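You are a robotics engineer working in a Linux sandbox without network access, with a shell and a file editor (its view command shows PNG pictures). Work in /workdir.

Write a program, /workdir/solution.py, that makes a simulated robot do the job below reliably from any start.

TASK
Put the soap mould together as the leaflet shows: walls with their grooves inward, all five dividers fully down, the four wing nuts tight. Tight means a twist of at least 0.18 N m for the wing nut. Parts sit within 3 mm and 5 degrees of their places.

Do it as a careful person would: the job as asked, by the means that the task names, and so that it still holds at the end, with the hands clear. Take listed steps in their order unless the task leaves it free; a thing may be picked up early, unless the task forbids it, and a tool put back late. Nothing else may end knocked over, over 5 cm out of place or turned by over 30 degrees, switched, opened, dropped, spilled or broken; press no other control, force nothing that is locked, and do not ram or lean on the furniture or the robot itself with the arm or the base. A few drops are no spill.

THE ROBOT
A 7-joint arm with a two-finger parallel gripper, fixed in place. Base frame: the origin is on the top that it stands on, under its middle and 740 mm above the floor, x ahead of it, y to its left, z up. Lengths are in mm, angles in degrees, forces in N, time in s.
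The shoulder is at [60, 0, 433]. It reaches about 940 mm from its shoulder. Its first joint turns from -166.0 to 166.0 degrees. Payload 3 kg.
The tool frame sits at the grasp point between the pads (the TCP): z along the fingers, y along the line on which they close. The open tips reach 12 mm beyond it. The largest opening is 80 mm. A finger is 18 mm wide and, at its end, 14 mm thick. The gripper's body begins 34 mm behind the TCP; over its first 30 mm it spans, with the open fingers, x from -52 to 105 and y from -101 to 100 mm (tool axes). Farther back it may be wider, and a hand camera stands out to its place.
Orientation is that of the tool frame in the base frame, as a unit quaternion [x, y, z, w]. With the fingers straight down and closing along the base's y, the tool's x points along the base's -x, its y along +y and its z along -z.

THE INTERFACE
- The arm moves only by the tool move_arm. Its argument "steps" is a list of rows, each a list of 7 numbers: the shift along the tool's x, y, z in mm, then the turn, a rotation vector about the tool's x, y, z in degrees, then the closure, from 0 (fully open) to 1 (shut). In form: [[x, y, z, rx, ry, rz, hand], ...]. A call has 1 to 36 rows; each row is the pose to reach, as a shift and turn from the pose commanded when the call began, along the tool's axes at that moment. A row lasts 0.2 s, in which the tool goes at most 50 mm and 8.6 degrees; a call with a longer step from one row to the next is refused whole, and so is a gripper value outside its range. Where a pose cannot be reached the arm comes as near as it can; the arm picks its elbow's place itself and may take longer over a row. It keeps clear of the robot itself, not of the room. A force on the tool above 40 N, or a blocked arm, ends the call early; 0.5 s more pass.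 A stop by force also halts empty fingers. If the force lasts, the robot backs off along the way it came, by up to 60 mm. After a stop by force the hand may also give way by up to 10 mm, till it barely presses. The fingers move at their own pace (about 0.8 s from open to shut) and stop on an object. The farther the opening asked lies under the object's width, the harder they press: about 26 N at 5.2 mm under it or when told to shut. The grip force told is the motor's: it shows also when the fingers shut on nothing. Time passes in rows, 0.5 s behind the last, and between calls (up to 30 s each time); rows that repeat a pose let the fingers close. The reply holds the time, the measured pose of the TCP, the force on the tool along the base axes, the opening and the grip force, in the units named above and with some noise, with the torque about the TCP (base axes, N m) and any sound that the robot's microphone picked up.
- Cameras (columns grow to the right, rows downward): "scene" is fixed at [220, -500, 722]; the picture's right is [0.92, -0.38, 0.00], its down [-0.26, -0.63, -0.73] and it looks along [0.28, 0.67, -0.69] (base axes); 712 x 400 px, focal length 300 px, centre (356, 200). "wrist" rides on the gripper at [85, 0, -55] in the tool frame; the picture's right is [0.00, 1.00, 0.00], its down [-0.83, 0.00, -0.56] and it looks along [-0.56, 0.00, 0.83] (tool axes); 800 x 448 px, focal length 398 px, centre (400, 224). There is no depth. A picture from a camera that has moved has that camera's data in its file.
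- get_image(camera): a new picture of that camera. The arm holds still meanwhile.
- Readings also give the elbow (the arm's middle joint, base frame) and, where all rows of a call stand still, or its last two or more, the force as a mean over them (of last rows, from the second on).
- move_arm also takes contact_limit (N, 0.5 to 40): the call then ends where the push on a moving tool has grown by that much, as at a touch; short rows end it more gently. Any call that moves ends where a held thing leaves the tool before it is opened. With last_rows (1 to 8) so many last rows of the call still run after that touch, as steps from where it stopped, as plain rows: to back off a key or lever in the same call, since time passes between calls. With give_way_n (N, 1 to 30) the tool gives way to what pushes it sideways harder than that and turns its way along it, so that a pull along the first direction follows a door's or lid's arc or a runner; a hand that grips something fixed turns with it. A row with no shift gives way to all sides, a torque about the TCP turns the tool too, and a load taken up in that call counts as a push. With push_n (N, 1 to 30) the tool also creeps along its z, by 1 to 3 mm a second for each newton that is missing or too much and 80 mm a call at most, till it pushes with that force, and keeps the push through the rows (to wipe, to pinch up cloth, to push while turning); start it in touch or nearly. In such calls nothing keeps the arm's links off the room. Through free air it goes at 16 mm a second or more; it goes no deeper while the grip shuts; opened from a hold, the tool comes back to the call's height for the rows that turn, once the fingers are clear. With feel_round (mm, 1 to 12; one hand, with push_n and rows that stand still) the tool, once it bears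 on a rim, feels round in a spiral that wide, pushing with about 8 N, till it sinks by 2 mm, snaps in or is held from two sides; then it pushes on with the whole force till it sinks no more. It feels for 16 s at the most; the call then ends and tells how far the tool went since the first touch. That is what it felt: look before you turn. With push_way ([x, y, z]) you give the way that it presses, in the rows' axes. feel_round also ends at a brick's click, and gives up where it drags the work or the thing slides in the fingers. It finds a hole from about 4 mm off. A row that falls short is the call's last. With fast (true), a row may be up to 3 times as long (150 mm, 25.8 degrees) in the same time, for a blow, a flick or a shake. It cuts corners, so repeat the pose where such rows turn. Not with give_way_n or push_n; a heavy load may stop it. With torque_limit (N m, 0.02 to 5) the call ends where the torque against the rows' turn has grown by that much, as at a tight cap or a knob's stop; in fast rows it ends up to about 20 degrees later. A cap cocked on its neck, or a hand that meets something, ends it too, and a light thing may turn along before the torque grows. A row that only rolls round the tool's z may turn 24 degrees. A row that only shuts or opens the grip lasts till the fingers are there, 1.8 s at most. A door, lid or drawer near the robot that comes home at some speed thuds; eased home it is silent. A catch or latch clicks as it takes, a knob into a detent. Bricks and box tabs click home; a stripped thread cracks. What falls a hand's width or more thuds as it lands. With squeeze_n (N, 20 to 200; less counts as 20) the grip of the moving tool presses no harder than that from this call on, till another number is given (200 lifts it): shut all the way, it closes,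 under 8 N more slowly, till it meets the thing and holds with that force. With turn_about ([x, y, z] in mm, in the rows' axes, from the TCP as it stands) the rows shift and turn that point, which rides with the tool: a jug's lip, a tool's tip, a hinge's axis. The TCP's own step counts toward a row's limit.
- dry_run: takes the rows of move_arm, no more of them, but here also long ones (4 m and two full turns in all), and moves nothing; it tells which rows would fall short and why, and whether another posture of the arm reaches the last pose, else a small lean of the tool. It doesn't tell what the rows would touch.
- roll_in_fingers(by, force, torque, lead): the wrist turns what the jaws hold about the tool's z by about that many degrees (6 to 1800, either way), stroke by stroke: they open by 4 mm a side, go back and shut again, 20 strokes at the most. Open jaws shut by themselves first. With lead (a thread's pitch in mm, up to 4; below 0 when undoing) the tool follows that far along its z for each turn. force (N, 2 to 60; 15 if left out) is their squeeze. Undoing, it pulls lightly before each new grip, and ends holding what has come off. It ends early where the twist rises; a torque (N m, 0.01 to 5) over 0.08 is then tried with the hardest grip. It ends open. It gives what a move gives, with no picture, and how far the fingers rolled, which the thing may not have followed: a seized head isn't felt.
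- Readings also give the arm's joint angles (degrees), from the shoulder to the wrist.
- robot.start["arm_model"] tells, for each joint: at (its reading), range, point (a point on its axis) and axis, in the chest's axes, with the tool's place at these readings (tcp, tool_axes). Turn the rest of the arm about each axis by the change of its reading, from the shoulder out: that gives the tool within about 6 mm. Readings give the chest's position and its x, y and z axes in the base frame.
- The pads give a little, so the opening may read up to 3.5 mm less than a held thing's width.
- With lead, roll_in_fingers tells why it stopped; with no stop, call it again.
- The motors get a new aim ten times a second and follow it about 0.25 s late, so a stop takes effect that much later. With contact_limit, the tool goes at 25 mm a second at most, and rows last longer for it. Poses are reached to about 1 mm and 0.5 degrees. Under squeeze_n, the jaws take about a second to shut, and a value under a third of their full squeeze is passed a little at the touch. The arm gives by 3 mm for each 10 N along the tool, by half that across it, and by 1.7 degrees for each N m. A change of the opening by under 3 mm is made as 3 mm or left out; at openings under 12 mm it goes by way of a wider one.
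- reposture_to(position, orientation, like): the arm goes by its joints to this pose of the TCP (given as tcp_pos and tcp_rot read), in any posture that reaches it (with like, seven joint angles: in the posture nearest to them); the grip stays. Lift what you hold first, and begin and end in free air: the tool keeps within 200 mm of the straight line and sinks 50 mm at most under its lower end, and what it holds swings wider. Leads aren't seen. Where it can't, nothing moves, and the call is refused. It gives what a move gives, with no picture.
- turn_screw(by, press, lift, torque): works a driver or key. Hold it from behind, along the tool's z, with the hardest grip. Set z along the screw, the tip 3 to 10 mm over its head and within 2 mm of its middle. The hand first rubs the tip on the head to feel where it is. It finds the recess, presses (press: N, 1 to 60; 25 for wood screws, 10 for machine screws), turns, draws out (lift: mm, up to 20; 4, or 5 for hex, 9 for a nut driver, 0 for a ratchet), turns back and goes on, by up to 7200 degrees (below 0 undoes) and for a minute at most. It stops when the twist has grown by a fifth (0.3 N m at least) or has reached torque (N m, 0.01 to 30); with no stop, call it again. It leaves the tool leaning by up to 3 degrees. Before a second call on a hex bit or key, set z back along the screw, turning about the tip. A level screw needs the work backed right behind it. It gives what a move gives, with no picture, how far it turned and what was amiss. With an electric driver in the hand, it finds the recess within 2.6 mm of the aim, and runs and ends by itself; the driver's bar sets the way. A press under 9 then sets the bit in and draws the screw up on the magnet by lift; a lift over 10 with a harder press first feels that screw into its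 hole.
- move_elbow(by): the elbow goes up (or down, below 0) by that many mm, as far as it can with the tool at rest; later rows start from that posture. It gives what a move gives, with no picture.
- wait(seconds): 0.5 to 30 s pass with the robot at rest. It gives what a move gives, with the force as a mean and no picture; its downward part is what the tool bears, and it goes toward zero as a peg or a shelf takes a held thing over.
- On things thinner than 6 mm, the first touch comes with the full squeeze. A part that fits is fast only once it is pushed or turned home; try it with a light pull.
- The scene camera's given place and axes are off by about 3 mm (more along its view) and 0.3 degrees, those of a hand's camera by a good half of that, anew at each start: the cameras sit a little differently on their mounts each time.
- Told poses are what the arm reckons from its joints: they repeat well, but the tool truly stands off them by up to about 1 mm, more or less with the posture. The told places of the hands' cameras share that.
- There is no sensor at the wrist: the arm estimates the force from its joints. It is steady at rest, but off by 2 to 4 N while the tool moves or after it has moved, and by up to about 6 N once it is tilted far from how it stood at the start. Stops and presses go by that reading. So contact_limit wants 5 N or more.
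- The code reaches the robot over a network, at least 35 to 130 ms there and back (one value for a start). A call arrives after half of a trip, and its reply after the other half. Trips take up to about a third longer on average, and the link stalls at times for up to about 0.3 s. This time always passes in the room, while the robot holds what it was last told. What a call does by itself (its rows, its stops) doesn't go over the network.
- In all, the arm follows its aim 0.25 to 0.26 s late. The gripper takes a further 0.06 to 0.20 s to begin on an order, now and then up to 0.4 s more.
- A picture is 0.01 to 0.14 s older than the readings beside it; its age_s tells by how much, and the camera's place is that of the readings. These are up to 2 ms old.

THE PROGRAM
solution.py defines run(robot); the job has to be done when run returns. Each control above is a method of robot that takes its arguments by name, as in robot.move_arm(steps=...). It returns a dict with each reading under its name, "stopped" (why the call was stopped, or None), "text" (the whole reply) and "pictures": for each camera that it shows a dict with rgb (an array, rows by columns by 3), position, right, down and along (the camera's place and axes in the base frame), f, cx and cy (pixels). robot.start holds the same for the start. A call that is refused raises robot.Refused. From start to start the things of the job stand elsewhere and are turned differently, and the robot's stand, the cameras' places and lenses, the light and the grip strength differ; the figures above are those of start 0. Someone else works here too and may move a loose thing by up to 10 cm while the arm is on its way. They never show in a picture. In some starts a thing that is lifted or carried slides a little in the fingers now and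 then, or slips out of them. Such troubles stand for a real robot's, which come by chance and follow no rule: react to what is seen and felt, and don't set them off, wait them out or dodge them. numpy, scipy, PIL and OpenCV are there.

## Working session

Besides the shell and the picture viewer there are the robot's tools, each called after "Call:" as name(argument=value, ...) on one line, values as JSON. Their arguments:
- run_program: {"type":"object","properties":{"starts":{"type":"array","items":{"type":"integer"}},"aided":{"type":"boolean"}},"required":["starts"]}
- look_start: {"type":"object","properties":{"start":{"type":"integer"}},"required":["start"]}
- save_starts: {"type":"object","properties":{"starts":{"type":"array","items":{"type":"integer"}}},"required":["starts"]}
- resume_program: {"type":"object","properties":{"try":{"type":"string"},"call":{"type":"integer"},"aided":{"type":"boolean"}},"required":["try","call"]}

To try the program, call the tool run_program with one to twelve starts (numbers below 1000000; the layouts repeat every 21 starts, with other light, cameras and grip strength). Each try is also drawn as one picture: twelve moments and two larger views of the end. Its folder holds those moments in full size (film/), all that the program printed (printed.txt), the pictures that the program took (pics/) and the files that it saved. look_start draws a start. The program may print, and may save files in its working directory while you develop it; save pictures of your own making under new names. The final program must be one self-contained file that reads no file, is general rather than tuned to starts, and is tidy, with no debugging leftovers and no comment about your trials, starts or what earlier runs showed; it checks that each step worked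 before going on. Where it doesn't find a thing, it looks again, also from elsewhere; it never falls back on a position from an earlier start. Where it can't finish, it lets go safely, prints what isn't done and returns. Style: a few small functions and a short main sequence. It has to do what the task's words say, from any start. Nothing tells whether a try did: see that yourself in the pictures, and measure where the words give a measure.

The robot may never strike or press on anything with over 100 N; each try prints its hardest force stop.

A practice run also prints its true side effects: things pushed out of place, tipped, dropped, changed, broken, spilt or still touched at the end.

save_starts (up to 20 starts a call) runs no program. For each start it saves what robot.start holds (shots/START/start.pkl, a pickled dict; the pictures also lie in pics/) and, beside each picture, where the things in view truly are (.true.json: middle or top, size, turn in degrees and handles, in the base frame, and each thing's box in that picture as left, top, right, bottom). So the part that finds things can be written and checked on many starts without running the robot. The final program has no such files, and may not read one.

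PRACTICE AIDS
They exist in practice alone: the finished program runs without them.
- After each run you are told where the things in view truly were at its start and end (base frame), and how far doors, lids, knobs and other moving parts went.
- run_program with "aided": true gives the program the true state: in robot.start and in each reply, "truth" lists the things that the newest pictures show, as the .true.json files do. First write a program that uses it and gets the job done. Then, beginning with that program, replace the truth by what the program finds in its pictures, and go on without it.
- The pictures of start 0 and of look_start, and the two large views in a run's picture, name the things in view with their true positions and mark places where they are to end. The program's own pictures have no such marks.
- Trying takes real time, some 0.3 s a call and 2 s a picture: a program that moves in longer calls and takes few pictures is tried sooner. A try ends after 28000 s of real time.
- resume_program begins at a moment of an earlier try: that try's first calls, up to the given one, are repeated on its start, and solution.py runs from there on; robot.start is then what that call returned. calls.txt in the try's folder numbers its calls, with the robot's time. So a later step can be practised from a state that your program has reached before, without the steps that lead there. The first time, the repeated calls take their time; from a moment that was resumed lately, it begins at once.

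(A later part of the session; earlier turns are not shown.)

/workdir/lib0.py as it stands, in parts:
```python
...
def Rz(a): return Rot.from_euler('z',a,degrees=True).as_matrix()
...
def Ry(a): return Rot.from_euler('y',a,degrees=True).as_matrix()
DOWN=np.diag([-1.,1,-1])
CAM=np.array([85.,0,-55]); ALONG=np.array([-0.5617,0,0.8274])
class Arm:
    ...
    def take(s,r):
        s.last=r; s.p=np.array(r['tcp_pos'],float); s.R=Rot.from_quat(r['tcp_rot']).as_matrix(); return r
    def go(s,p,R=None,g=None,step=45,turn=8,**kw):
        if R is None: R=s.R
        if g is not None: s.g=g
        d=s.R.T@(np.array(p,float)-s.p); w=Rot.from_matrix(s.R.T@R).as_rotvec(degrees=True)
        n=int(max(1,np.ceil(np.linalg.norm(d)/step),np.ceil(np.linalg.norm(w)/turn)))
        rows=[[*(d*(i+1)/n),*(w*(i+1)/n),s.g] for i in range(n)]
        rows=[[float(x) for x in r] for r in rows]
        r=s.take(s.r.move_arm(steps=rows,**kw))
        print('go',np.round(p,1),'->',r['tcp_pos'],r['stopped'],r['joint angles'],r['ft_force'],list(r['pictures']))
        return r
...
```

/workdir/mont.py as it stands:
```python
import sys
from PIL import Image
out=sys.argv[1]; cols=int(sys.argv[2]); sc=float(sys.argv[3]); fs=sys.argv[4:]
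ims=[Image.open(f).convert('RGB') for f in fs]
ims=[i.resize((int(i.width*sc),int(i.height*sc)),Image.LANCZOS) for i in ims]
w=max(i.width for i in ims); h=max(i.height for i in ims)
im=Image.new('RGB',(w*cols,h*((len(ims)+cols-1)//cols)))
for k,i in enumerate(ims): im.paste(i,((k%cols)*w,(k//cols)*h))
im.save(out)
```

View /workdir/pics/a.png

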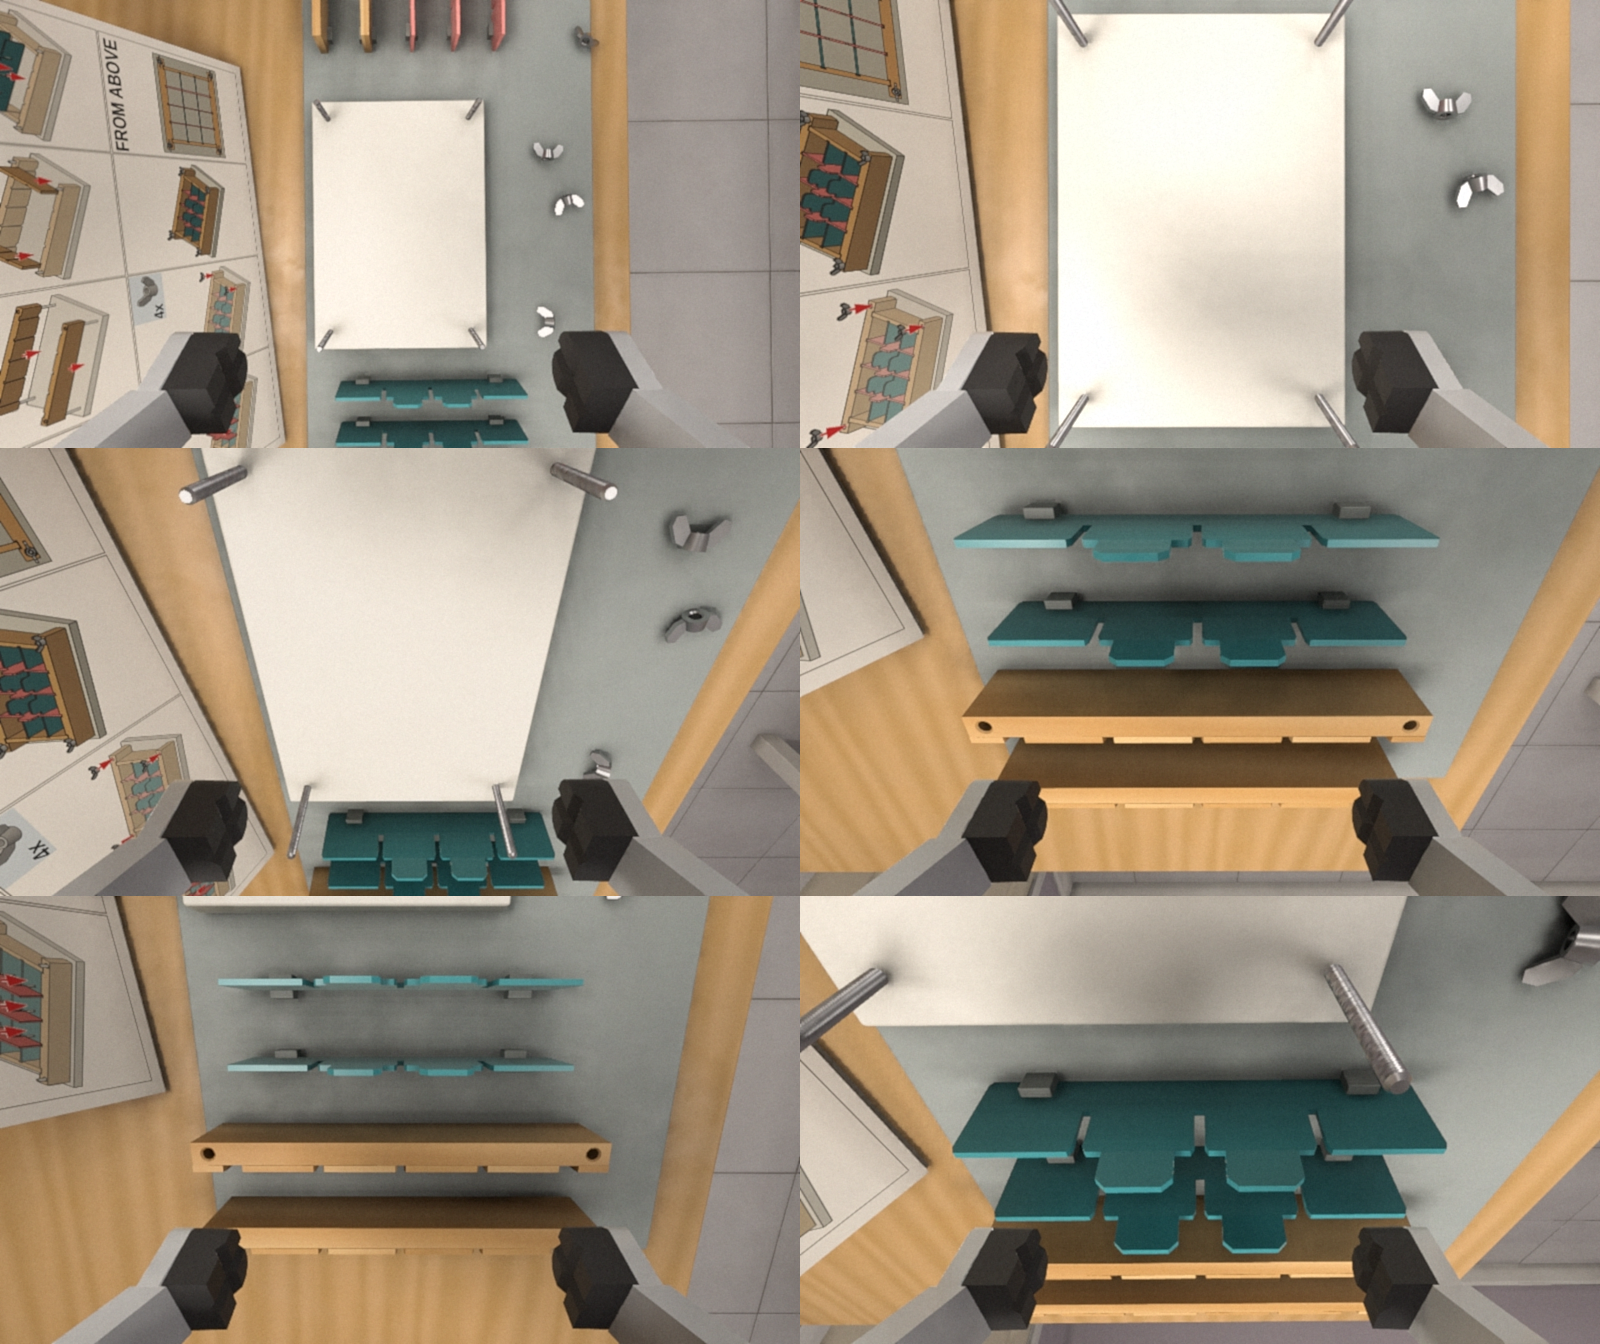

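View /workdir/pics/b.png

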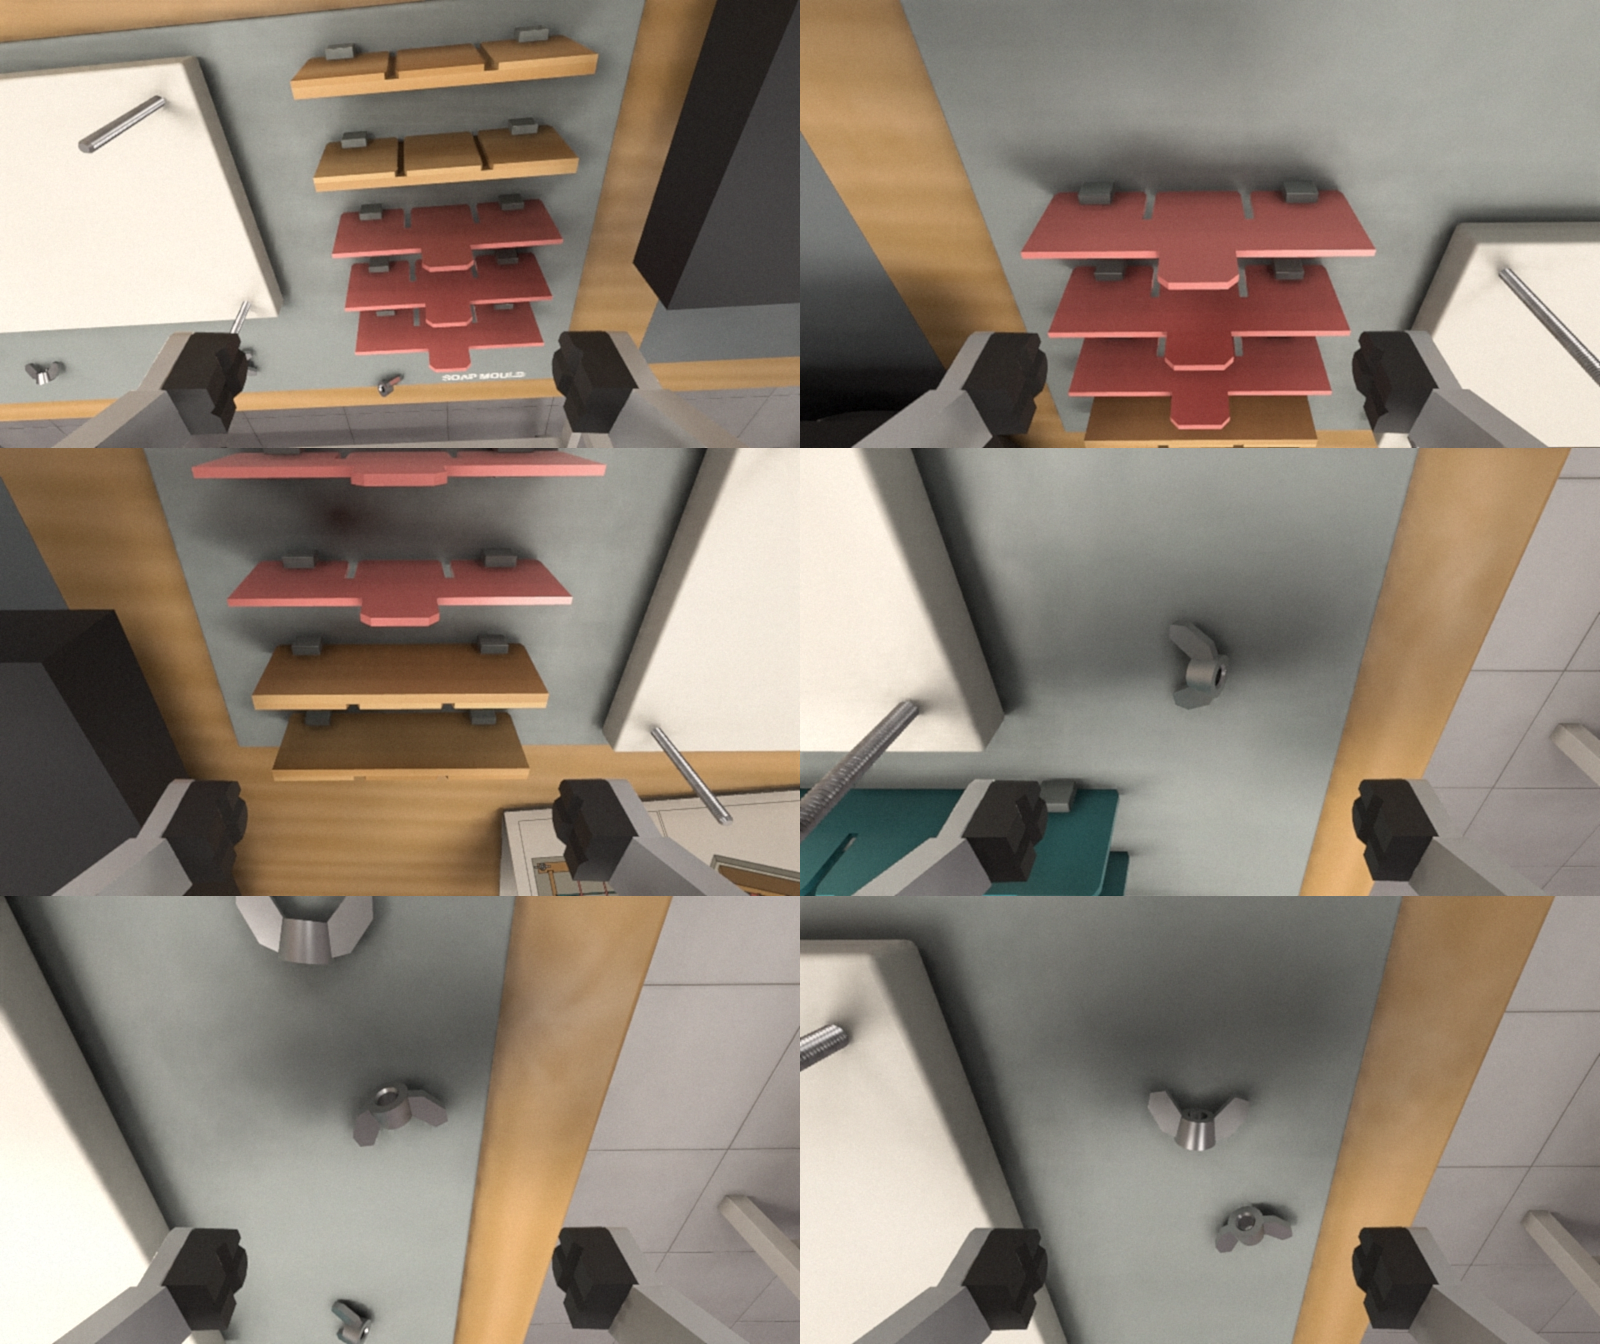

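```bash
cd /workdir; cat >> lib0.py <<'E'

class Kin:
    def __init__(s,start):
        m=start['arm_model']; s.q0=np.array(m['at']); s.rng=np.array(m['range'])
        C=np.array(start['chest axes']).T; c=np.array(start['chest position'])
        s.pt=np.array(m['point'])@C.T+c; s.ax=np.array(m['axis'])@C.T; s.ax/=np.linalg.norm(s.ax,axis=1)[:,None]
        s.p=C@m['tcp']+c; s.R=Rot.from_matrix(C@np.array(m['tool_axes']).T).as_matrix()
    def fk(s,q):
        Rs=Rot.from_rotvec(s.ax*np.radians(q-s.q0)[:,None]).as_matrix()
        R=np.eye(3); t=np.zeros(3); P=[];A=[]
        for i in range(7):
            P.append(R@s.pt[i]+t); A.append(R@s.ax[i])
            t=t+R@(s.pt[i]-Rs[i]@s.pt[i]); R=R@Rs[i]
        return R@s.p+t,R@s.R,np.array(P),np.array(A)
    def ik(s,p,R,q=None,j3=0):
        az=np.degrees(np.arctan2(p[1],p[0]-60))
        if q is None:
            yaw=np.degrees(np.arctan2(-R[0,1],R[1,1]))
            q=np.array([az,20,j3,110,0,50,(az-yaw+225)%360-225.])
        q=np.array(q,float)
        for it in range(100):
            pp,RR,P,A=s.fk(q)
            e=np.r_[p-pp,200*Rot.from_matrix(R@RR.T).as_rotvec()]
            J=np.vstack([np.cross(A,pp-P).T,200*A.T])
            Ji=J.T@np.linalg.inv(J@J.T+100*np.eye(6))
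            want=np.zeros(7); want[2]=np.radians(j3-q[2])*0.3
            dq=np.degrees(Ji@e+(np.eye(7)-np.linalg.pinv(J)@J)@want)
            dq*=min(1,15/abs(dq).max())
            q=np.clip(q+dq,s.rng[:,0],s.rng[:,1])
            if abs(dq).max()<0.01: break
        return q,np.linalg.norm(e)
def quat(R): return [float(x) for x in Rot.from_matrix(R).as_quat()]
def fl(v): return [float(x) for x in v]
E
cat > solution.py <<'E'
import sys; sys.path.insert(0,'/workdir')
from lib0 import *
import pickle
def run(robot):
    a=Arm(robot); k=Kin(robot.start); shots=[]
    def snap(tag):
        robot.wait(seconds=0.5)
        r=robot.get_image(camera='wrist'); a.take(r); shots.append((tag,r))
    def rep(p,R):
        q,e=k.ik(np.array(p,float),R)
        try:
            r=a.take(robot.reposture_to(position=fl(p),orientation=quat(R),like=fl(q)))
            print('rep',np.round(p),q.round(),round(e,1),r['tcp_pos'],r['joint angles'],r['time'],r['stopped'])
        except robot.Refused as ex: print('refused',ex)
    def look(t,dist,yaw,pitch,tag):
        R=Rz(yaw)@DOWN@Ry(pitch); p=np.array(t,float)-dist*(R@ALONG)-R@CAM
        print(tag,p.round())
        if p[2]<105:
            rep(np.r_[p[:2],160],R); a.go(p,R); snap(tag); a.go(np.r_[p[:2],160],R)
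        else:
            rep(np.r_[p[:2],max(p[2],200)],R); a.go(p,R); snap(tag)
    rep([500,250,300],DOWN)
    for i in range(4): print(robot.wait(seconds=0.5)['tcp_pos'])
    # small steps
    for d in ([0.3,0,0],[0.3,0,0],[0.3,0,0],[0.3,0,0],[-0.5,0,0],[-0.5,0,0],[-0.5,0,0],[0,0.5,0],[0,0.5,0],[0,-0.5,0],[0,-0.5,0],[0,0,0.5],[0,0,0.5],[0,0,-0.5],[0,0,-0.5],[0,0,0],[0,0,0]):
        r=a.take(robot.move_arm(steps=[d+[0,0,0,0]])); print(d,r['tcp_pos'],r['tcp_rot'],r['ft_force'],r['time'])
    for yaw in (0,90,180,-90):
        look([500,195,23],300,yaw,15,'base')
    for yaw in (-45,45,135):
        look([500,195,23],260,yaw,0,'base')
    look([613,267,60],130,0,10,'stud'); look([387,267,60],130,90,0,'stud')
    look([770,300,53],125,0,25,'wall'); look([770,225,53],140,0,25,'wall'); look([770,150,53],125,0,25,'wall')
    look([770,290,53],125,-90,10,'wall'); look([770,170,53],125,90,10,'wall')
    look([673,225,40],170,0,-10,'ldiv'); look([673,225,40],180,180,0,'ldiv')
    look([245,301,30],170,-90,0,'cdiv'); look([245,163,53],150,-90,20,'end'); look([245,115,30],200,90,0,'end')
    for yaw in (0,90,180,-90): look([479,379,14],110,yaw,0,'nut99')
    for yaw in (0,90,180): look([608,354,14],125,yaw,10,'nut117')
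    look([608,354,14],110,0,30,'nut117')
    rep([500,250,200],DOWN)
    for g in (0,0.25,0.5,0.75,0.9,1):
        r=robot.move_arm(steps=[[0,0,0,0,0,0,g]]); print(g,r['opening'],r['grip_force'],r['time']); snap('fing')
    a.g=0
    rep([420,100,380],Rz(-30)@DOWN@Ry(30)); snap('leaf')
    rep([620,100,380],Rz(-30)@DOWN@Ry(30)); snap('leaf')
    rep([350,100,400],Rz(180)@DOWN@Ry(0)); snap('plinth')
    shots.append(('scene',robot.get_image(camera='scene')))
    pickle.dump(shots,open('geo.pkl','wb'))
E
```

```text
(no output)
```

Call:
run_program(starts=[11], aided=true)

```text
start 11: the program crashed; ended at 25 s after 26 calls; force stops 0; side effects: none; picture: runs/005_start11/film.png
truly, at the start (base frame, mm): long wall middle [825.0, 225.0, 31.0], turned -90.0 degrees; end wall middle [245.0, 163.0, 31.0], turned -180.0 degrees; long wall middle [770.0, 225.0, 31.0], turned -90.0 degrees; end wall middle [245.0, 115.0, 31.0], turned -180.0 degrees; long divider middle [718.0, 225.0, 39.0], turned -90.0 degrees; long divider middle [673.0, 225.0, 39.0], turned -90.0 degrees; cross divider middle [245.0, 211.0, 39.0], turned 180.0 degrees; cross divider middle [245.0, 256.0, 39.0], turned -180.0 degrees; cross divider middle [245.0, 301.0, 39.0], turned -180.0 degrees; wing nut middle [422.0, 358.0, 14.0], turned -96.0 degrees; wing nut middle [479.0, 379.0, 14.0], turned 109.0 degrees; wing nut middle [608.0, 354.0, 13.0], turned 1.0 degrees; wing nut middle [298.0, 402.0, 13.0], turned -123.0 degrees; soap mould board middle [500.0, 250.0, 10.0], turned -180.0 degrees; mould base middle [500.0, 195.0, 48.0], turned 180.0 degrees; leaflet middle [542.0, -54.0, 133.0], turned -174.0 degrees
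truly, at the end (base frame, mm): long wall middle [825.0, 225.0, 31.0], turned -90.0 degrees; end wall middle [245.0, 163.0, 31.0], turned -180.0 degrees; long wall middle [770.0, 225.0, 31.0], turned -90.0 degrees; end wall middle [245.0, 115.0, 31.0], turned -180.0 degrees; long divider middle [718.0, 225.0, 39.0], turned -90.0 degrees; long divider middle [673.0, 225.0, 39.0], turned -90.0 degrees; cross divider middle [245.0, 211.0, 39.0], turned 180.0 degrees; cross divider middle [245.0, 256.0, 39.0], turned -180.0 degrees; cross divider middle [245.0, 301.0, 39.0], turned -180.0 degrees; wing nut middle [422.0, 358.0, 14.0], turned -96.0 degrees; wing nut middle [479.0, 379.0, 14.0], turned 109.0 degrees; wing nut middle [608.0, 354.0, 13.0], turned 1.0 degrees; wing nut middle [298.0, 402.0, 13.0], turned -123.0 degrees; mould base middle [500.0, 195.0, 48.0], turned 180.0 degrees; soap mould board middle [500.0, 250.0, 10.0], turned -180.0 degrees; leaflet middle [542.0, -54.0, 133.0], turned -174.0 degrees
9.6, 250.7, 300.7]
[0.3, 0, 0] [499.6, 250.7, 300.7] [0.0, 1.0, 0.0, 0.0] [0.7, 0.4, 1.2] 8.0
[0.3, 0, 0] [499.6, 250.7, 300.7] [0.0, 1.0, 0.0, 0.0] [0.8, 0.4, 1.1] 8.8
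[0.3, 0, 0] [498.9, 250.1, 299.6] [0.0, 1.0, 0.0, 0.0] [0.5, -0.1, 1.3] 9.6
[0.3, 0, 0] [498.9, 250.1, 299.6] [0.0, 1.0, 0.0, 0.0] [0.5, -0.1, 1.3] 10.5
[-0.5, 0, 0] [498.9, 250.1, 299.6] [0.0, 1.0, 0.0, 0.0] [0.5, -0.1, 1.4] 11.3
[-0.5, 0, 0] [499.7, 249.9, 299.5] [0.0, 1.0, 0.0, 0.0] [-0.5, -0.3, 1.5] 12.1
[-0.5, 0, 0] [499.5, 250.2, 299.7] [0.0, 1.0, 0.0, 0.0] [-0.3, -0.2, 1.4] 12.9
[0, 0.5, 0] [499.5, 250.2, 299.6] [0.0, 1.0, 0.0, 0.0] [-0.3, -0.2, 1.4] 13.8
[0, 0.5, 0] [500.5, 250.7, 299.4] [0.0, 1.0, 0.0, 0.0] [-0.5, -0.3, 1.2] 14.6
[0, -0.5, 0] [500.5, 250.7, 299.4] [0.0, 1.0, 0.0, 0.0] [-0.4, -0.2, 1.2] 15.5
[0, -0.5, 0] [500.5, 249.3, 299.8] [0.0, 1.0, 0.0, 0.0] [0.7, 0.2, 1.2] 16.3
[0, 0, 0.5] [500.3, 250.0, 299.6] [0.0, 1.0, 0.0, 0.0] [0.4, -0.4, 1.3] 17.1
[0, 0, 0.5] [500.3, 250.0, 299.6] [0.0, 1.0, 0.0, 0.0] [0.4, -0.3, 1.3] 18.0
[0, 0, -0.5] [500.3, 250.0, 299.6] [0.0, 1.0, 0.0, 0.0] [0.4, -0.4, 1.3] 18.8
[0, 0, -0.5] [500.3, 250.0, 299.6] [0.0, 1.0, 0.0, 0.0] [0.4, -0.4, 1.3] 19.6
[0, 0, 0] [500.3, 250.0, 299.6] [0.0, 1.0, 0.0, 0.0] [0.4, -0.4, 1.3] 20.5
[0, 0, 0] [500.3, 250.0, 299.6] [0.0, 1.0, 0.0, 0.0] [0.4, -0.4, 1.3] 21.3
base [469. 195. 231.]
rep [469. 195. 231.] [ 24.  10.   0. 136.   8.  47.  18.] 0.0 [468.8, 194.4, 230.4] [24.2, 10.5, -0.5, 136.4, 8.4, 47.4, 17.0] 22.4 None
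go [469.3 195.  231.3] -> [470.0, 195.4, 232.3] None [24.5, 10.3, -0.6, 136.3, 7.9, 47.4, 18.2] [0.5, 1.1, 1.2] []
Traceback (most recent call last):
  File "solution.py", line 28, in run
    look([500,195,23],300,yaw,15,'base')
    ~~~~^^^^^^^^^^^^^^^^^^^^^^^^^^^^^^^^
  File "solution.py", line 21, in look
    rep(np.r_[p[:2],max(p[2],200)],R); a.go(p,R); snap(tag)
                                                  ~~~~^^^^^
  File "solution.py", line 8, in snap
    r=robot.get_image(camera='wrist'); a.take(r); shots.append((tag,r))
                                       ~~~~~~^^^
  File "/workdir/lib0.py", line 12, in take
    s.last=r; s.p=np.array(r['tcp_pos'],float); s.R=Rot.from_quat(r['tcp_rot']).as_matrix(); return r
                           ~^^^^^^^^^^^
KeyError: 'tcp_pos'
```

```bash
cd /workdir; python3 - <<'E'
s=open('solution.py').read()
s=s.replace("""        robot.wait(seconds=0.5)
        r=robot.get_image(camera='wrist'); a.take(r); shots.append((tag,r))""","""        w=a.take(robot.wait(seconds=0.5))
        r=robot.get_image(camera='wrist'); shots.append((tag,{**w,**r}))
        if len(shots)==1: print(r.keys(),{k:v for k,v in r['pictures']['wrist'].items() if k!='rgb'})""")
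i=s.index("    # small steps"); j=s.index("    for yaw in (0,90,180,-90):\n        look([500")
s=s[:i]+s[j:]
open('solution.py','w').write(s)
E
```

```text
(no output)
```

Call:
run_program(starts=[11], aided=true)

```text
start 11: the program ran to its end; ended at 195 s after 154 calls; force stops 0; side effects: none; picture: runs/006_start11/film.png
truly, at the start (base frame, mm): long wall middle [825.0, 225.0, 31.0], turned -90.0 degrees; end wall middle [245.0, 163.0, 31.0], turned -180.0 degrees; long wall middle [770.0, 225.0, 31.0], turned -90.0 degrees; end wall middle [245.0, 115.0, 31.0], turned -180.0 degrees; long divider middle [718.0, 225.0, 39.0], turned -90.0 degrees; long divider middle [673.0, 225.0, 39.0], turned -90.0 degrees; cross divider middle [245.0, 211.0, 39.0], turned 180.0 degrees; cross divider middle [245.0, 256.0, 39.0], turned -180.0 degrees; cross divider middle [245.0, 301.0, 39.0], turned -180.0 degrees; wing nut middle [422.0, 358.0, 14.0], turned -96.0 degrees; wing nut middle [479.0, 379.0, 14.0], turned 109.0 degrees; wing nut middle [608.0, 354.0, 13.0], turned 1.0 degrees; wing nut middle [298.0, 402.0, 13.0], turned -123.0 degrees; soap mould board middle [500.0, 250.0, 10.0], turned -180.0 degrees; mould base middle [500.0, 195.0, 48.0], turned 180.0 degrees; leaflet middle [542.0, -54.0, 133.0], turned -174.0 degrees
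truly, at the end (base frame, mm): long wall middle [826.0, 226.0, 31.0], turned -90.0 degrees; end wall middle [246.0, 164.0, 31.0], turned -180.0 degrees; long wall middle [771.0, 226.0, 31.0], turned -90.0 degrees; end wall middle [246.0, 116.0, 31.0], turned 180.0 degrees; long divider middle [719.0, 226.0, 39.0], turned -90.0 degrees; long divider middle [674.0, 225.0, 39.0], turned -90.0 degrees; cross divider middle [246.0, 212.0, 39.0], turned 180.0 degrees; cross divider middle [246.0, 257.0, 39.0], turned 180.0 degrees; cross divider middle [246.0, 302.0, 39.0], turned 180.0 degrees; wing nut middle [423.0, 358.0, 14.0], turned -96.0 degrees; wing nut middle [481.0, 379.0, 14.0], turned 109.0 degrees; wing nut middle [610.0, 357.0, 14.0], turned -1.0 degrees; wing nut middle [299.0, 403.0, 13.0], turned -123.0 degrees; leaflet middle [542.0, -54.0, 133.0], turned -174.0 degrees; mould base middle [519.0, 213.0, 48.0], turned 178.0 degrees; soap mould board middle [501.0, 251.0, 10.0], turned -180.0 degrees
7, -16.7, 126.2, 17.6, 27.1, 118.1] 132.2 None
go [479.  355.8  50. ] -> [479.2, 355.4, 50.0] None [62.1, 46.6, -17.5, 118.2, 38.4, 20.7, 103.4] [0.5, 0.1, 1.9] []
go [479.  355.8 160. ] -> [479.1, 356.0, 160.2] None [70.2, 31.4, -27.7, 125.0, 29.2, 30.0, 110.1] [-1.8, 0.9, -0.1] []
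nut117 [631. 354.  59.]
rep [631. 354. 160.] [31. 47.  0. 88.  6. 54. 27.] 0.0 [631.3, 353.3, 159.8] [30.4, 46.5, 0.3, 88.6, 6.3, 53.6, 26.4] 138.7 None
go [631.  354.   59.1] -> [630.7, 354.7, 59.9] None [30.6, 58.7, 0.4, 82.9, 6.0, 47.3, 26.4] [0.5, -1.4, 1.8] []
go [631. 354. 160.] -> [631.0, 353.2, 158.9] None [30.2, 46.7, 0.5, 88.2, 5.9, 54.2, 26.8] [0.0, 0.4, 0.6] []
nut117 [608. 377.  59.]
rep [608. 377. 160.] [ 36.  44.  -0.  93. -11.  49. -46.] 0.0 [607.9, 377.3, 160.2] [35.2, 44.2, 1.1, 93.3, -11.5, 49.1, -46.2] 145.0 None
go [608.  377.   59.1] -> [608.2, 376.3, 58.7] None [35.3, 56.7, 0.6, 87.7, -12.6, 42.4, -44.2] [-0.1, -0.5, 0.9] []
go [608. 377. 160.] -> [607.4, 377.3, 159.6] None [34.9, 44.2, 1.6, 93.4, -12.7, 49.0, -45.2] [-0.2, -1.2, 1.4] []
nut117 [585. 354.  59.]
rep [585. 354. 160.] [  34.   36.   -0.  114.  -14.   23. -133.] 0.0 [585.4, 354.1, 160.2] [35.4, 35.7, -1.4, 113.7, -13.1, 22.6, -133.8] 151.9 None
go [585.  354.   59.1] -> [584.3, 353.8, 59.0] None [36.5, 49.6, -2.8, 107.6, -13.0, 15.3, -133.0] [-1.3, -1.7, 1.9] []
go [585. 354. 160.] -> [584.6, 354.3, 160.3] None [34.3, 35.6, -0.3, 113.7, -13.7, 22.9, -133.8] [-0.7, 0.0, 0.2] []
nut117 [646. 354.  34.]
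rep [646. 354. 160.] [27. 65.  0. 54. 13. 88. 24.] 0.0 [646.2, 353.6, 159.6] [27.5, 64.8, -0.6, 54.0, 13.7, 88.4, 23.4] 160.3 None
go [646.1 354.   33.6] -> [647.1, 355.5, 38.8] None [27.3, 88.6, 0.9, 28.1, 11.2, 90.1, 24.9] [1.3, 3.5, 11.5] []
go [646.1 354.  160. ] -> [646.1, 350.5, 154.7] None [25.7, 64.9, 1.6, 54.9, 13.0, 87.6, 23.0] [0.9, 0.3, 1.4] []
rep [500 250 200] [ 30.  17.  -0. 136.   0.  27.  30.] 0.0 [500.0, 249.9, 200.6] [29.8, 16.7, -0.2, 136.2, 0.1, 27.2, 29.6] 167.4 None
0 80.2 0.1 168.2
0.25 60.0 0.1 170.7
0.5 39.9 0.0 173.2
0.75 20.1 0.0 175.7
0.9 8.0 0.0 178.0
1 0.0 31.4 180.3
rep [420 100 380] [  7. -12.  -0. 138.  18.  79.  29.] 0.0 [420.0, 99.3, 380.2] [7.2, -12.2, -0.4, 138.6, 17.5, 78.7, 29.6] 183.6 None
rep [620 100 380] [ 4. 21.  0. 95. 16. 89. 30.] 0.0 [619.8, 99.9, 379.8] [5.5, 21.5, -1.4, 95.3, 16.9, 89.0, 29.8] 187.0 None
rep [350 100 400] [  19.  -43.   -0.  162.   -0.   61. -161.] 0.0 [350.4, 99.6, 400.1] [19.1, -43.4, -0.2, 162.2, -0.1, 61.3, -161.0] 193.6 None
```

```bash
cd /workdir; ls runs/006*/; cut -c1-220 runs/006*/printed.txt | grep -v '^go' | head -90
```

```text
calls.txt
film
film.png
geo.pkl
pics
printed.txt
solution.py
rep [500 250 300] [ 30.   4.  -0. 135.   0.  41.  30.] 0.0 [500.0, 249.8, 299.9] [33.3, 3.9, -3.7, 135.1, 0.5, 41.0, 29.3] 1.2 None
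[500.0, 249.7, 299.9]
[500.0, 249.7, 299.9]
[500.0, 249.7, 299.9]
[500.0, 249.7, 299.9]
base [469. 195. 231.]
rep [469. 195. 231.] [ 24.  10.   0. 136.   8.  47.  18.] 0.0 [469.2, 194.4, 231.1] [23.5, 10.3, 0.3, 136.5, 8.1, 47.1, 17.3] 6.9 None
dict_keys(['stopped', 'text', 'taken', 'truth', 'pictures']) {'position': array([402.7, 196.3, 307.2]), 'right': array([ 5.6e-03,  1.0e+00, -4.0e-04]), 'down': array([ 0.9432, -0.0051,  0.3319]), 'along': array([ 0.3319,
base [500. 164. 231.]
rep [500. 164. 231.] [ 23.  10.  -0. 138. -22.  40. -49.] 0.0 [499.8, 164.5, 231.0] [20.3, 10.0, 3.1, 138.4, -22.7, 39.9, -48.4] 11.4 None
base [531. 195. 231.]
rep [531. 195. 231.] [  21.   11.   -0.  144.  -25.   12. -135.] 0.0 [530.9, 194.9, 230.9] [16.8, 11.3, 3.4, 143.3, -27.1, 12.9, -134.0] 16.4 None
base [500. 226. 231.]
rep [500. 226. 231.] [ 26.  10.   0. 141.  33.  25.  87.] 0.0 [500.2, 225.3, 231.3] [27.4, 10.2, -0.8, 141.1, 32.4, 25.6, 87.5] 24.6 None
base [457. 238. 183.]
rep [457. 238. 200.] [ 31.  12.  -0. 145.   0.  24.  76.] 0.0 [456.5, 238.0, 200.0] [34.0, 11.7, -2.8, 144.7, 1.4, 23.5, 74.9] 28.4 None
base [457. 152. 183.]
rep [457. 152. 200.] [ 21.   7.  -0. 152.  -0.  21. -24.] 0.1 [456.4, 151.6, 200.3] [21.4, 7.3, -0.4, 151.7, 0.8, 21.1, -25.0] 33.7 None
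base [543. 152. 183.]
rep [543. 152. 200.] [  17.   17.   -0.  136.    0.   27. -118.] 0.0 [543.3, 151.7, 199.8] [15.1, 16.9, 2.2, 135.9, -1.4, 27.4, -116.8] 39.1 None
stud [634. 267. 110.]
rep [634. 267. 200.] [ 24.  36.   0. 100.   5.  53.  21.] 0.0 [633.7, 267.2, 199.8] [24.1, 36.4, 0.0, 99.9, 5.0, 53.0, 20.7] 45.4 None
stud [387. 279. 113.]
rep [387. 279. 200.] [ 40.   8.  -0. 151.  -0.  21. -50.] 0.1 [387.0, 278.6, 200.4] [37.9, 7.8, 2.4, 150.9, -1.0, 21.0, -49.0] 50.4 None
wall [804. 300.  91.]
refused it found no way there; nothing moved
wall [801. 225. 105.]
refused it found no way there; nothing moved
wall [804. 150.  91.]
refused it found no way there; nothing moved
wall [770. 267.  98.]
rep [770. 267. 160.] [ 19.  57.   0.  72.  13.  48. 101.] 0.0 [769.9, 267.2, 160.6] [19.8, 56.4, -1.0, 72.5, 13.5, 48.4, 100.5] 66.7 None
wall [770. 193.  98.]
rep [770. 193. 160.] [ 17.  55.  -0.  73. -12.  55. -66.] 0.0 [770.1, 192.5, 160.1] [15.5, 55.4, 2.2, 73.1, -14.0, 55.2, -65.0] 74.8 None
ldiv [648. 225. 123.]
rep [648. 225. 200.] [ 21.  30.  -0. 117.  -9.  24.  29.] 0.0 [647.8, 224.7, 199.8] [21.0, 30.0, 0.0, 116.7, -8.3, 24.1, 28.5] 81.2 None
ldiv [689. 225. 134.]
rep [689. 225. 200.] [  20.   38.    0.   99.    0.   43. -160.] 0.0 [689.1, 224.6, 200.0] [19.3, 37.6, 0.4, 99.6, -0.5, 42.7, -160.0] 89.0 None
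cdiv [245. 311. 116.]
rep [245. 311. 200.] [  59.   -0.   -0.  163.   -0.   17. -209.] 5.8 [244.5, 311.7, 200.1] [-33.9, 14.9, 83.6, 160.6, -40.9, 22.7, -182.1] 94.5 None
end [245. 139. 118.]
refused it found no way there; nothing moved
end [245.  88. 140.]
refused it found no way there; nothing moved
nut99 [502. 379.  50.]
rep [502. 379. 160.] [ 41.  31.  -0. 119.   0.  29.  41.] 0.0 [502.4, 379.7, 159.8] [40.6, 31.2, 0.1, 119.2, -0.1, 29.7, 40.9] 108.0 None
nut99 [479. 402.  50.]
rep [479. 402. 160.] [ 44.  31.  -0. 120.   0.  29. -46.] 0.0 [478.8, 401.9, 159.6] [44.1, 31.0, -0.3, 119.8, 0.3, 29.4, -46.5] 114.9 None
nut99 [456. 379.  50.]
rep [456. 379. 160.] [  44.   27.   -0.  127.    0.   26. -136.] 0.0 [455.3, 378.9, 160.0] [44.5, 27.1, -0.7, 127.1, 0.7, 25.6, -136.8] 121.6 None
nut99 [479. 356.  50.]
rep [479. 356. 160.] [ 51.  28. -10. 126.  10.  27. 119.] 14.1 [478.8, 355.6, 160.0] [58.5, 28.7, -16.7, 126.2, 17.6, 27.1, 118.1] 132.2 None
nut117 [631. 354.  59.]
rep [631. 354. 160.] [31. 47.  0. 88.  6. 54. 27.] 0.0 [631.3, 353.3, 159.8] [30.4, 46.5, 0.3, 88.6, 6.3, 53.6, 26.4] 138.7 None
nut117 [608. 377.  59.]
rep [608. 377. 160.] [ 36.  44.  -0.  93. -11.  49. -46.] 0.0 [607.9, 377.3, 160.2] [35.2, 44.2, 1.1, 93.3, -11.5, 49.1, -46.2] 145.0 None
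nut117 [585. 354.  59.]
rep [585. 354. 160.] [  34.   36.   -0.  114.  -14.   23. -133.] 0.0 [585.4, 354.1, 160.2] [35.4, 35.7, -1.4, 113.7, -13.1, 22.6, -133.8] 151.9 None
nut117 [646. 354.  34.]
rep [646. 354. 160.] [27. 65.  0. 54. 13. 88. 24.] 0.0 [646.2, 353.6, 159.6] [27.5, 64.8, -0.6, 54.0, 13.7, 88.4, 23.4] 160.3 None
rep [500 250 200] [ 30.  17.  -0. 136.   0.  27.  30.] 0.0 [500.0, 249.9, 200.6] [29.8, 16.7, -0.2, 136.2, 0.1, 27.2, 29.6] 167.4 None
0 80.2 0.1 168.2
0.25 60.0 0.1 170.7
0.5 39.9 0.0 173.2
0.75 20.1 0.0 175.7
0.9 8.0 0.0 178.0
1 0.0 31.4 180.3
rep [420 100 380] [  7. -12.  -0. 138.  18.  79.  29.] 0.0 [420.0, 99.3, 380.2] [7.2, -12.2, -0.4, 138.6, 17.5, 78.7, 29.6] 183.6 None
rep [620 100 380] [ 4. 21.  0. 95. 16. 89. 30.] 0.0 [619.8, 99.9, 379.8] [5.5, 21.5, -1.4, 95.3, 16.9, 89.0, 29.8] 187.0 None
rep [350 100 400] [  19.  -43.   -0.  162.   -0.   61. -161.] 0.0 [350.4, 99.6, 400.1] [19.1, -43.4, -0.2, 162.2, -0.1, 61.3, -161.0] 193.6 None
```

```bash
cd /workdir; cp runs/006_start11/geo.pkl .; python3 -c "
import pickle
from PIL import Image
S=pickle.load(open('geo.pkl','rb'))
import os; os.makedirs('geo',exist_ok=True)
for i,(t,r) in enumerate(S):
    p=list(r['pictures'].values())[0]
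    print(i,t,r.get('tcp_pos'),r.get('opening'),p['age_s'] if 'age_s' in p else '', p['rgb'].dtype)
    Image.fromarray(p['rgb']).save(f'geo/{i:02d}.png')
print({k:v for k,v in S[0][1]['pictures']['wrist'].items() if k!='rgb'})
"; python3 mont.py pics/a.png 2 1 geo/{07,08,09,12,13,15}.png;  python3 mont.py pics/b.png 2 1 geo/{19,20,21,22,23,24,25,26}.png
```

```text
0 base [469.6, 196.3, 231.4] 80.2 0.105 uint8
1 base [500.1, 164.5, 231.3] 80.2 0.122 uint8
2 base [530.8, 195.1, 231.0] 80.2 0.124 uint8
3 base [499.7, 226.1, 231.4] 80.2 0.111 uint8
4 base [456.7, 238.1, 183.2] 80.2 0.103 uint8
5 base [457.2, 152.2, 183.1] 80.2 0.099 uint8
6 base [542.9, 151.9, 183.4] 80.2 0.115 uint8
7 stud [634.2, 267.0, 109.8] 80.2 0.124 uint8
8 stud [386.3, 279.1, 112.4] 80.2 0.096 uint8
9 wall [718.0, 295.0, 94.0] 80.2 0.113 uint8
10 wall [719.0, 293.5, 95.2] 80.2 0.097 uint8
11 wall [721.5, 284.1, 95.8] 80.2 0.096 uint8
12 wall [769.9, 267.3, 97.7] 80.2 0.111 uint8
13 wall [770.4, 193.5, 98.1] 80.2 0.107 uint8
14 ldiv [647.6, 224.9, 122.6] 80.2 0.106 uint8
15 ldiv [689.0, 225.0, 133.9] 80.2 0.124 uint8
16 cdiv [245.6, 311.3, 115.5] 80.2 0.105 uint8
17 end [243.3, 138.5, 118.9] 80.2 0.115 uint8
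18 end [244.9, 120.5, 126.2] 80.2 0.107 uint8
19 nut99 [502.2, 378.6, 50.6] 80.2 0.117 uint8
20 nut99 [479.2, 402.3, 50.8] 80.2 0.094 uint8
21 nut99 [455.4, 378.8, 50.3] 80.2 0.12 uint8
22 nut99 [478.4, 355.6, 50.0] 80.2 0.095 uint8
23 nut117 [630.3, 354.5, 59.8] 80.2 0.114 uint8
24 nut117 [608.1, 376.4, 58.9] 80.2 0.103 uint8
25 nut117 [583.9, 353.7, 58.9] 80.2 0.112 uint8
26 nut117 [646.9, 355.1, 38.4] 80.2 0.122 uint8
27 fing [500.2, 250.0, 200.4] 80.2 0.118 uint8
28 fing [500.2, 250.0, 200.4] 60.0 0.097 uint8
29 fing [500.2, 250.0, 200.4] 39.9 0.093 uint8
30 fing [500.1, 250.0, 200.3] 20.1 0.099 uint8
31 fing [500.1, 250.0, 200.3] 8.0 0.101 uint8
32 fing [500.1, 250.0, 200.3] 0.0 0.107 uint8
33 leaf [420.1, 99.5, 380.1] 0.0 0.121 uint8
34 leaf [619.7, 99.9, 379.8] 0.0 0.116 uint8
35 plinth [350.4, 99.6, 400.1] 0.0 0.108 uint8
36 scene None None 0.096 uint8
{'position': array([402.7, 196.3, 307.2]), 'right': array([ 5.6e-03,  1.0e+00, -4.0e-04]), 'down': array([ 0.9432, -0.0051,  0.3319]), 'along': array([ 0.3319, -0.0022, -0.9433]), 'f': 397.8, 'cx': 400.0, 'cy': 224.0, 'age_s': 0.105}
```

View /workdir/pics/a.png

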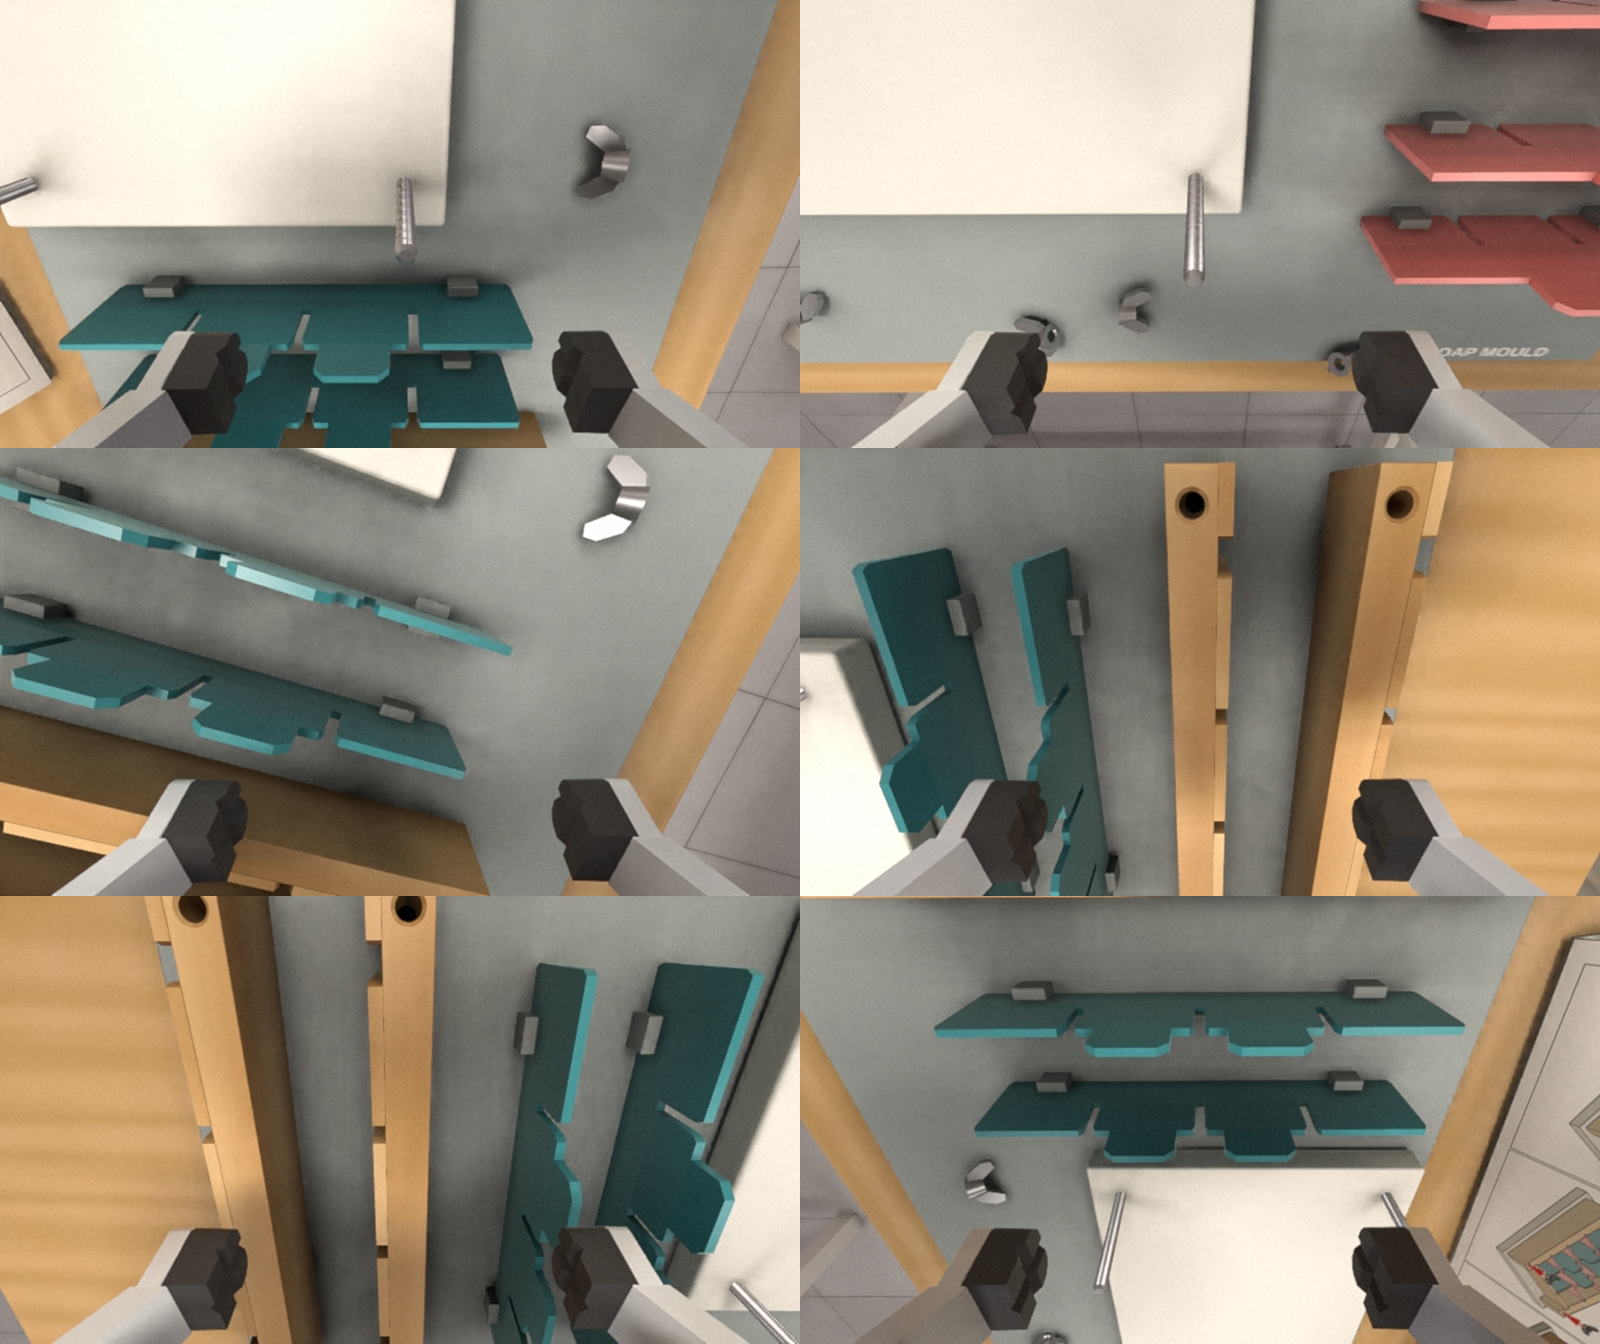

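```bash
cd /workdir; cat > rect.py <<'E'
import pickle,numpy as np,cv2
def rect(pic,o,u,v,ur,vr,sc=8,corr=None,grid=10):
    o,u,v=map(lambda a:np.array(a,float),(o,u,v))
    U,V=np.meshgrid(np.arange(ur[0],ur[1],1/sc),np.arange(vr[1],vr[0],-1/sc))
    P=o+U[...,None]*u+V[...,None]*v
    R=np.array([pic['right'],pic['down'],pic['along']])
    C=(P-pic['position'])@R.T
    x=pic['f']*C[...,0]/C[...,2]+pic['cx']-.5; y=pic['f']*C[...,1]/C[...,2]+pic['cy']-.5
    im=cv2.remap(pic['rgb'],x.astype('f'),y.astype('f'),cv2.INTER_CUBIC)[...,::-1].copy()
    for a in range(int(np.ceil(ur[0]/grid))*grid,int(ur[1]),grid):
        X=int((a-ur[0])*sc); cv2.line(im,(X,0),(X,8),(0,0,255)); cv2.putText(im,str(a),(X+2,18),0,.4,(0,0,255))
        for b in range(int(np.ceil(vr[0]/grid))*grid,int(vr[1]),grid): cv2.circle(im,(X,int((vr[1]-b)*sc)),1,(255,0,255),-1)
    for b in range(int(np.ceil(vr[0]/grid))*grid,int(vr[1]),grid):
        Y=int((vr[1]-b)*sc); cv2.line(im,(0,Y),(8,Y),(0,0,255)); cv2.putText(im,str(b),(10,Y+4),0,.4,(0,0,255))
    return im
def stack(ims,name):
    w=max(i.shape[1] for i in ims)
    cv2.imwrite(name,np.vstack([np.pad(i,((0,4),(0,w-i.shape[1]),(0,0))) for i in ims]))
E
python3 - <<'E'
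from rect import *
S=pickle.load(open('geo.pkl','rb')); P=[list(r['pictures'].values())[0] for t,r in S]
stack([rect(P[12],[770,225,53],[0,1,0],[-1,0,0],(-10,128),(-13,13),10,grid=5),
rect(P[14],[671.5,225,8],[0,1,0],[0,0,1],(-102,102),(-3,66),7),
rect(P[16],[245,302.5,8],[1,0,0],[0,0,1],(-72,72),(-3,66),7),
rect(P[17],[245,163,53],[1,0,0],[0,1,0],(-72,72),(-10,10),10,grid=5),
rect(P[18],[245,111,8],[1,0,0],[0,0,1],(-72,72),(-3,50),7),
],'pics/a.png')
E
```

```text
(no output)
```

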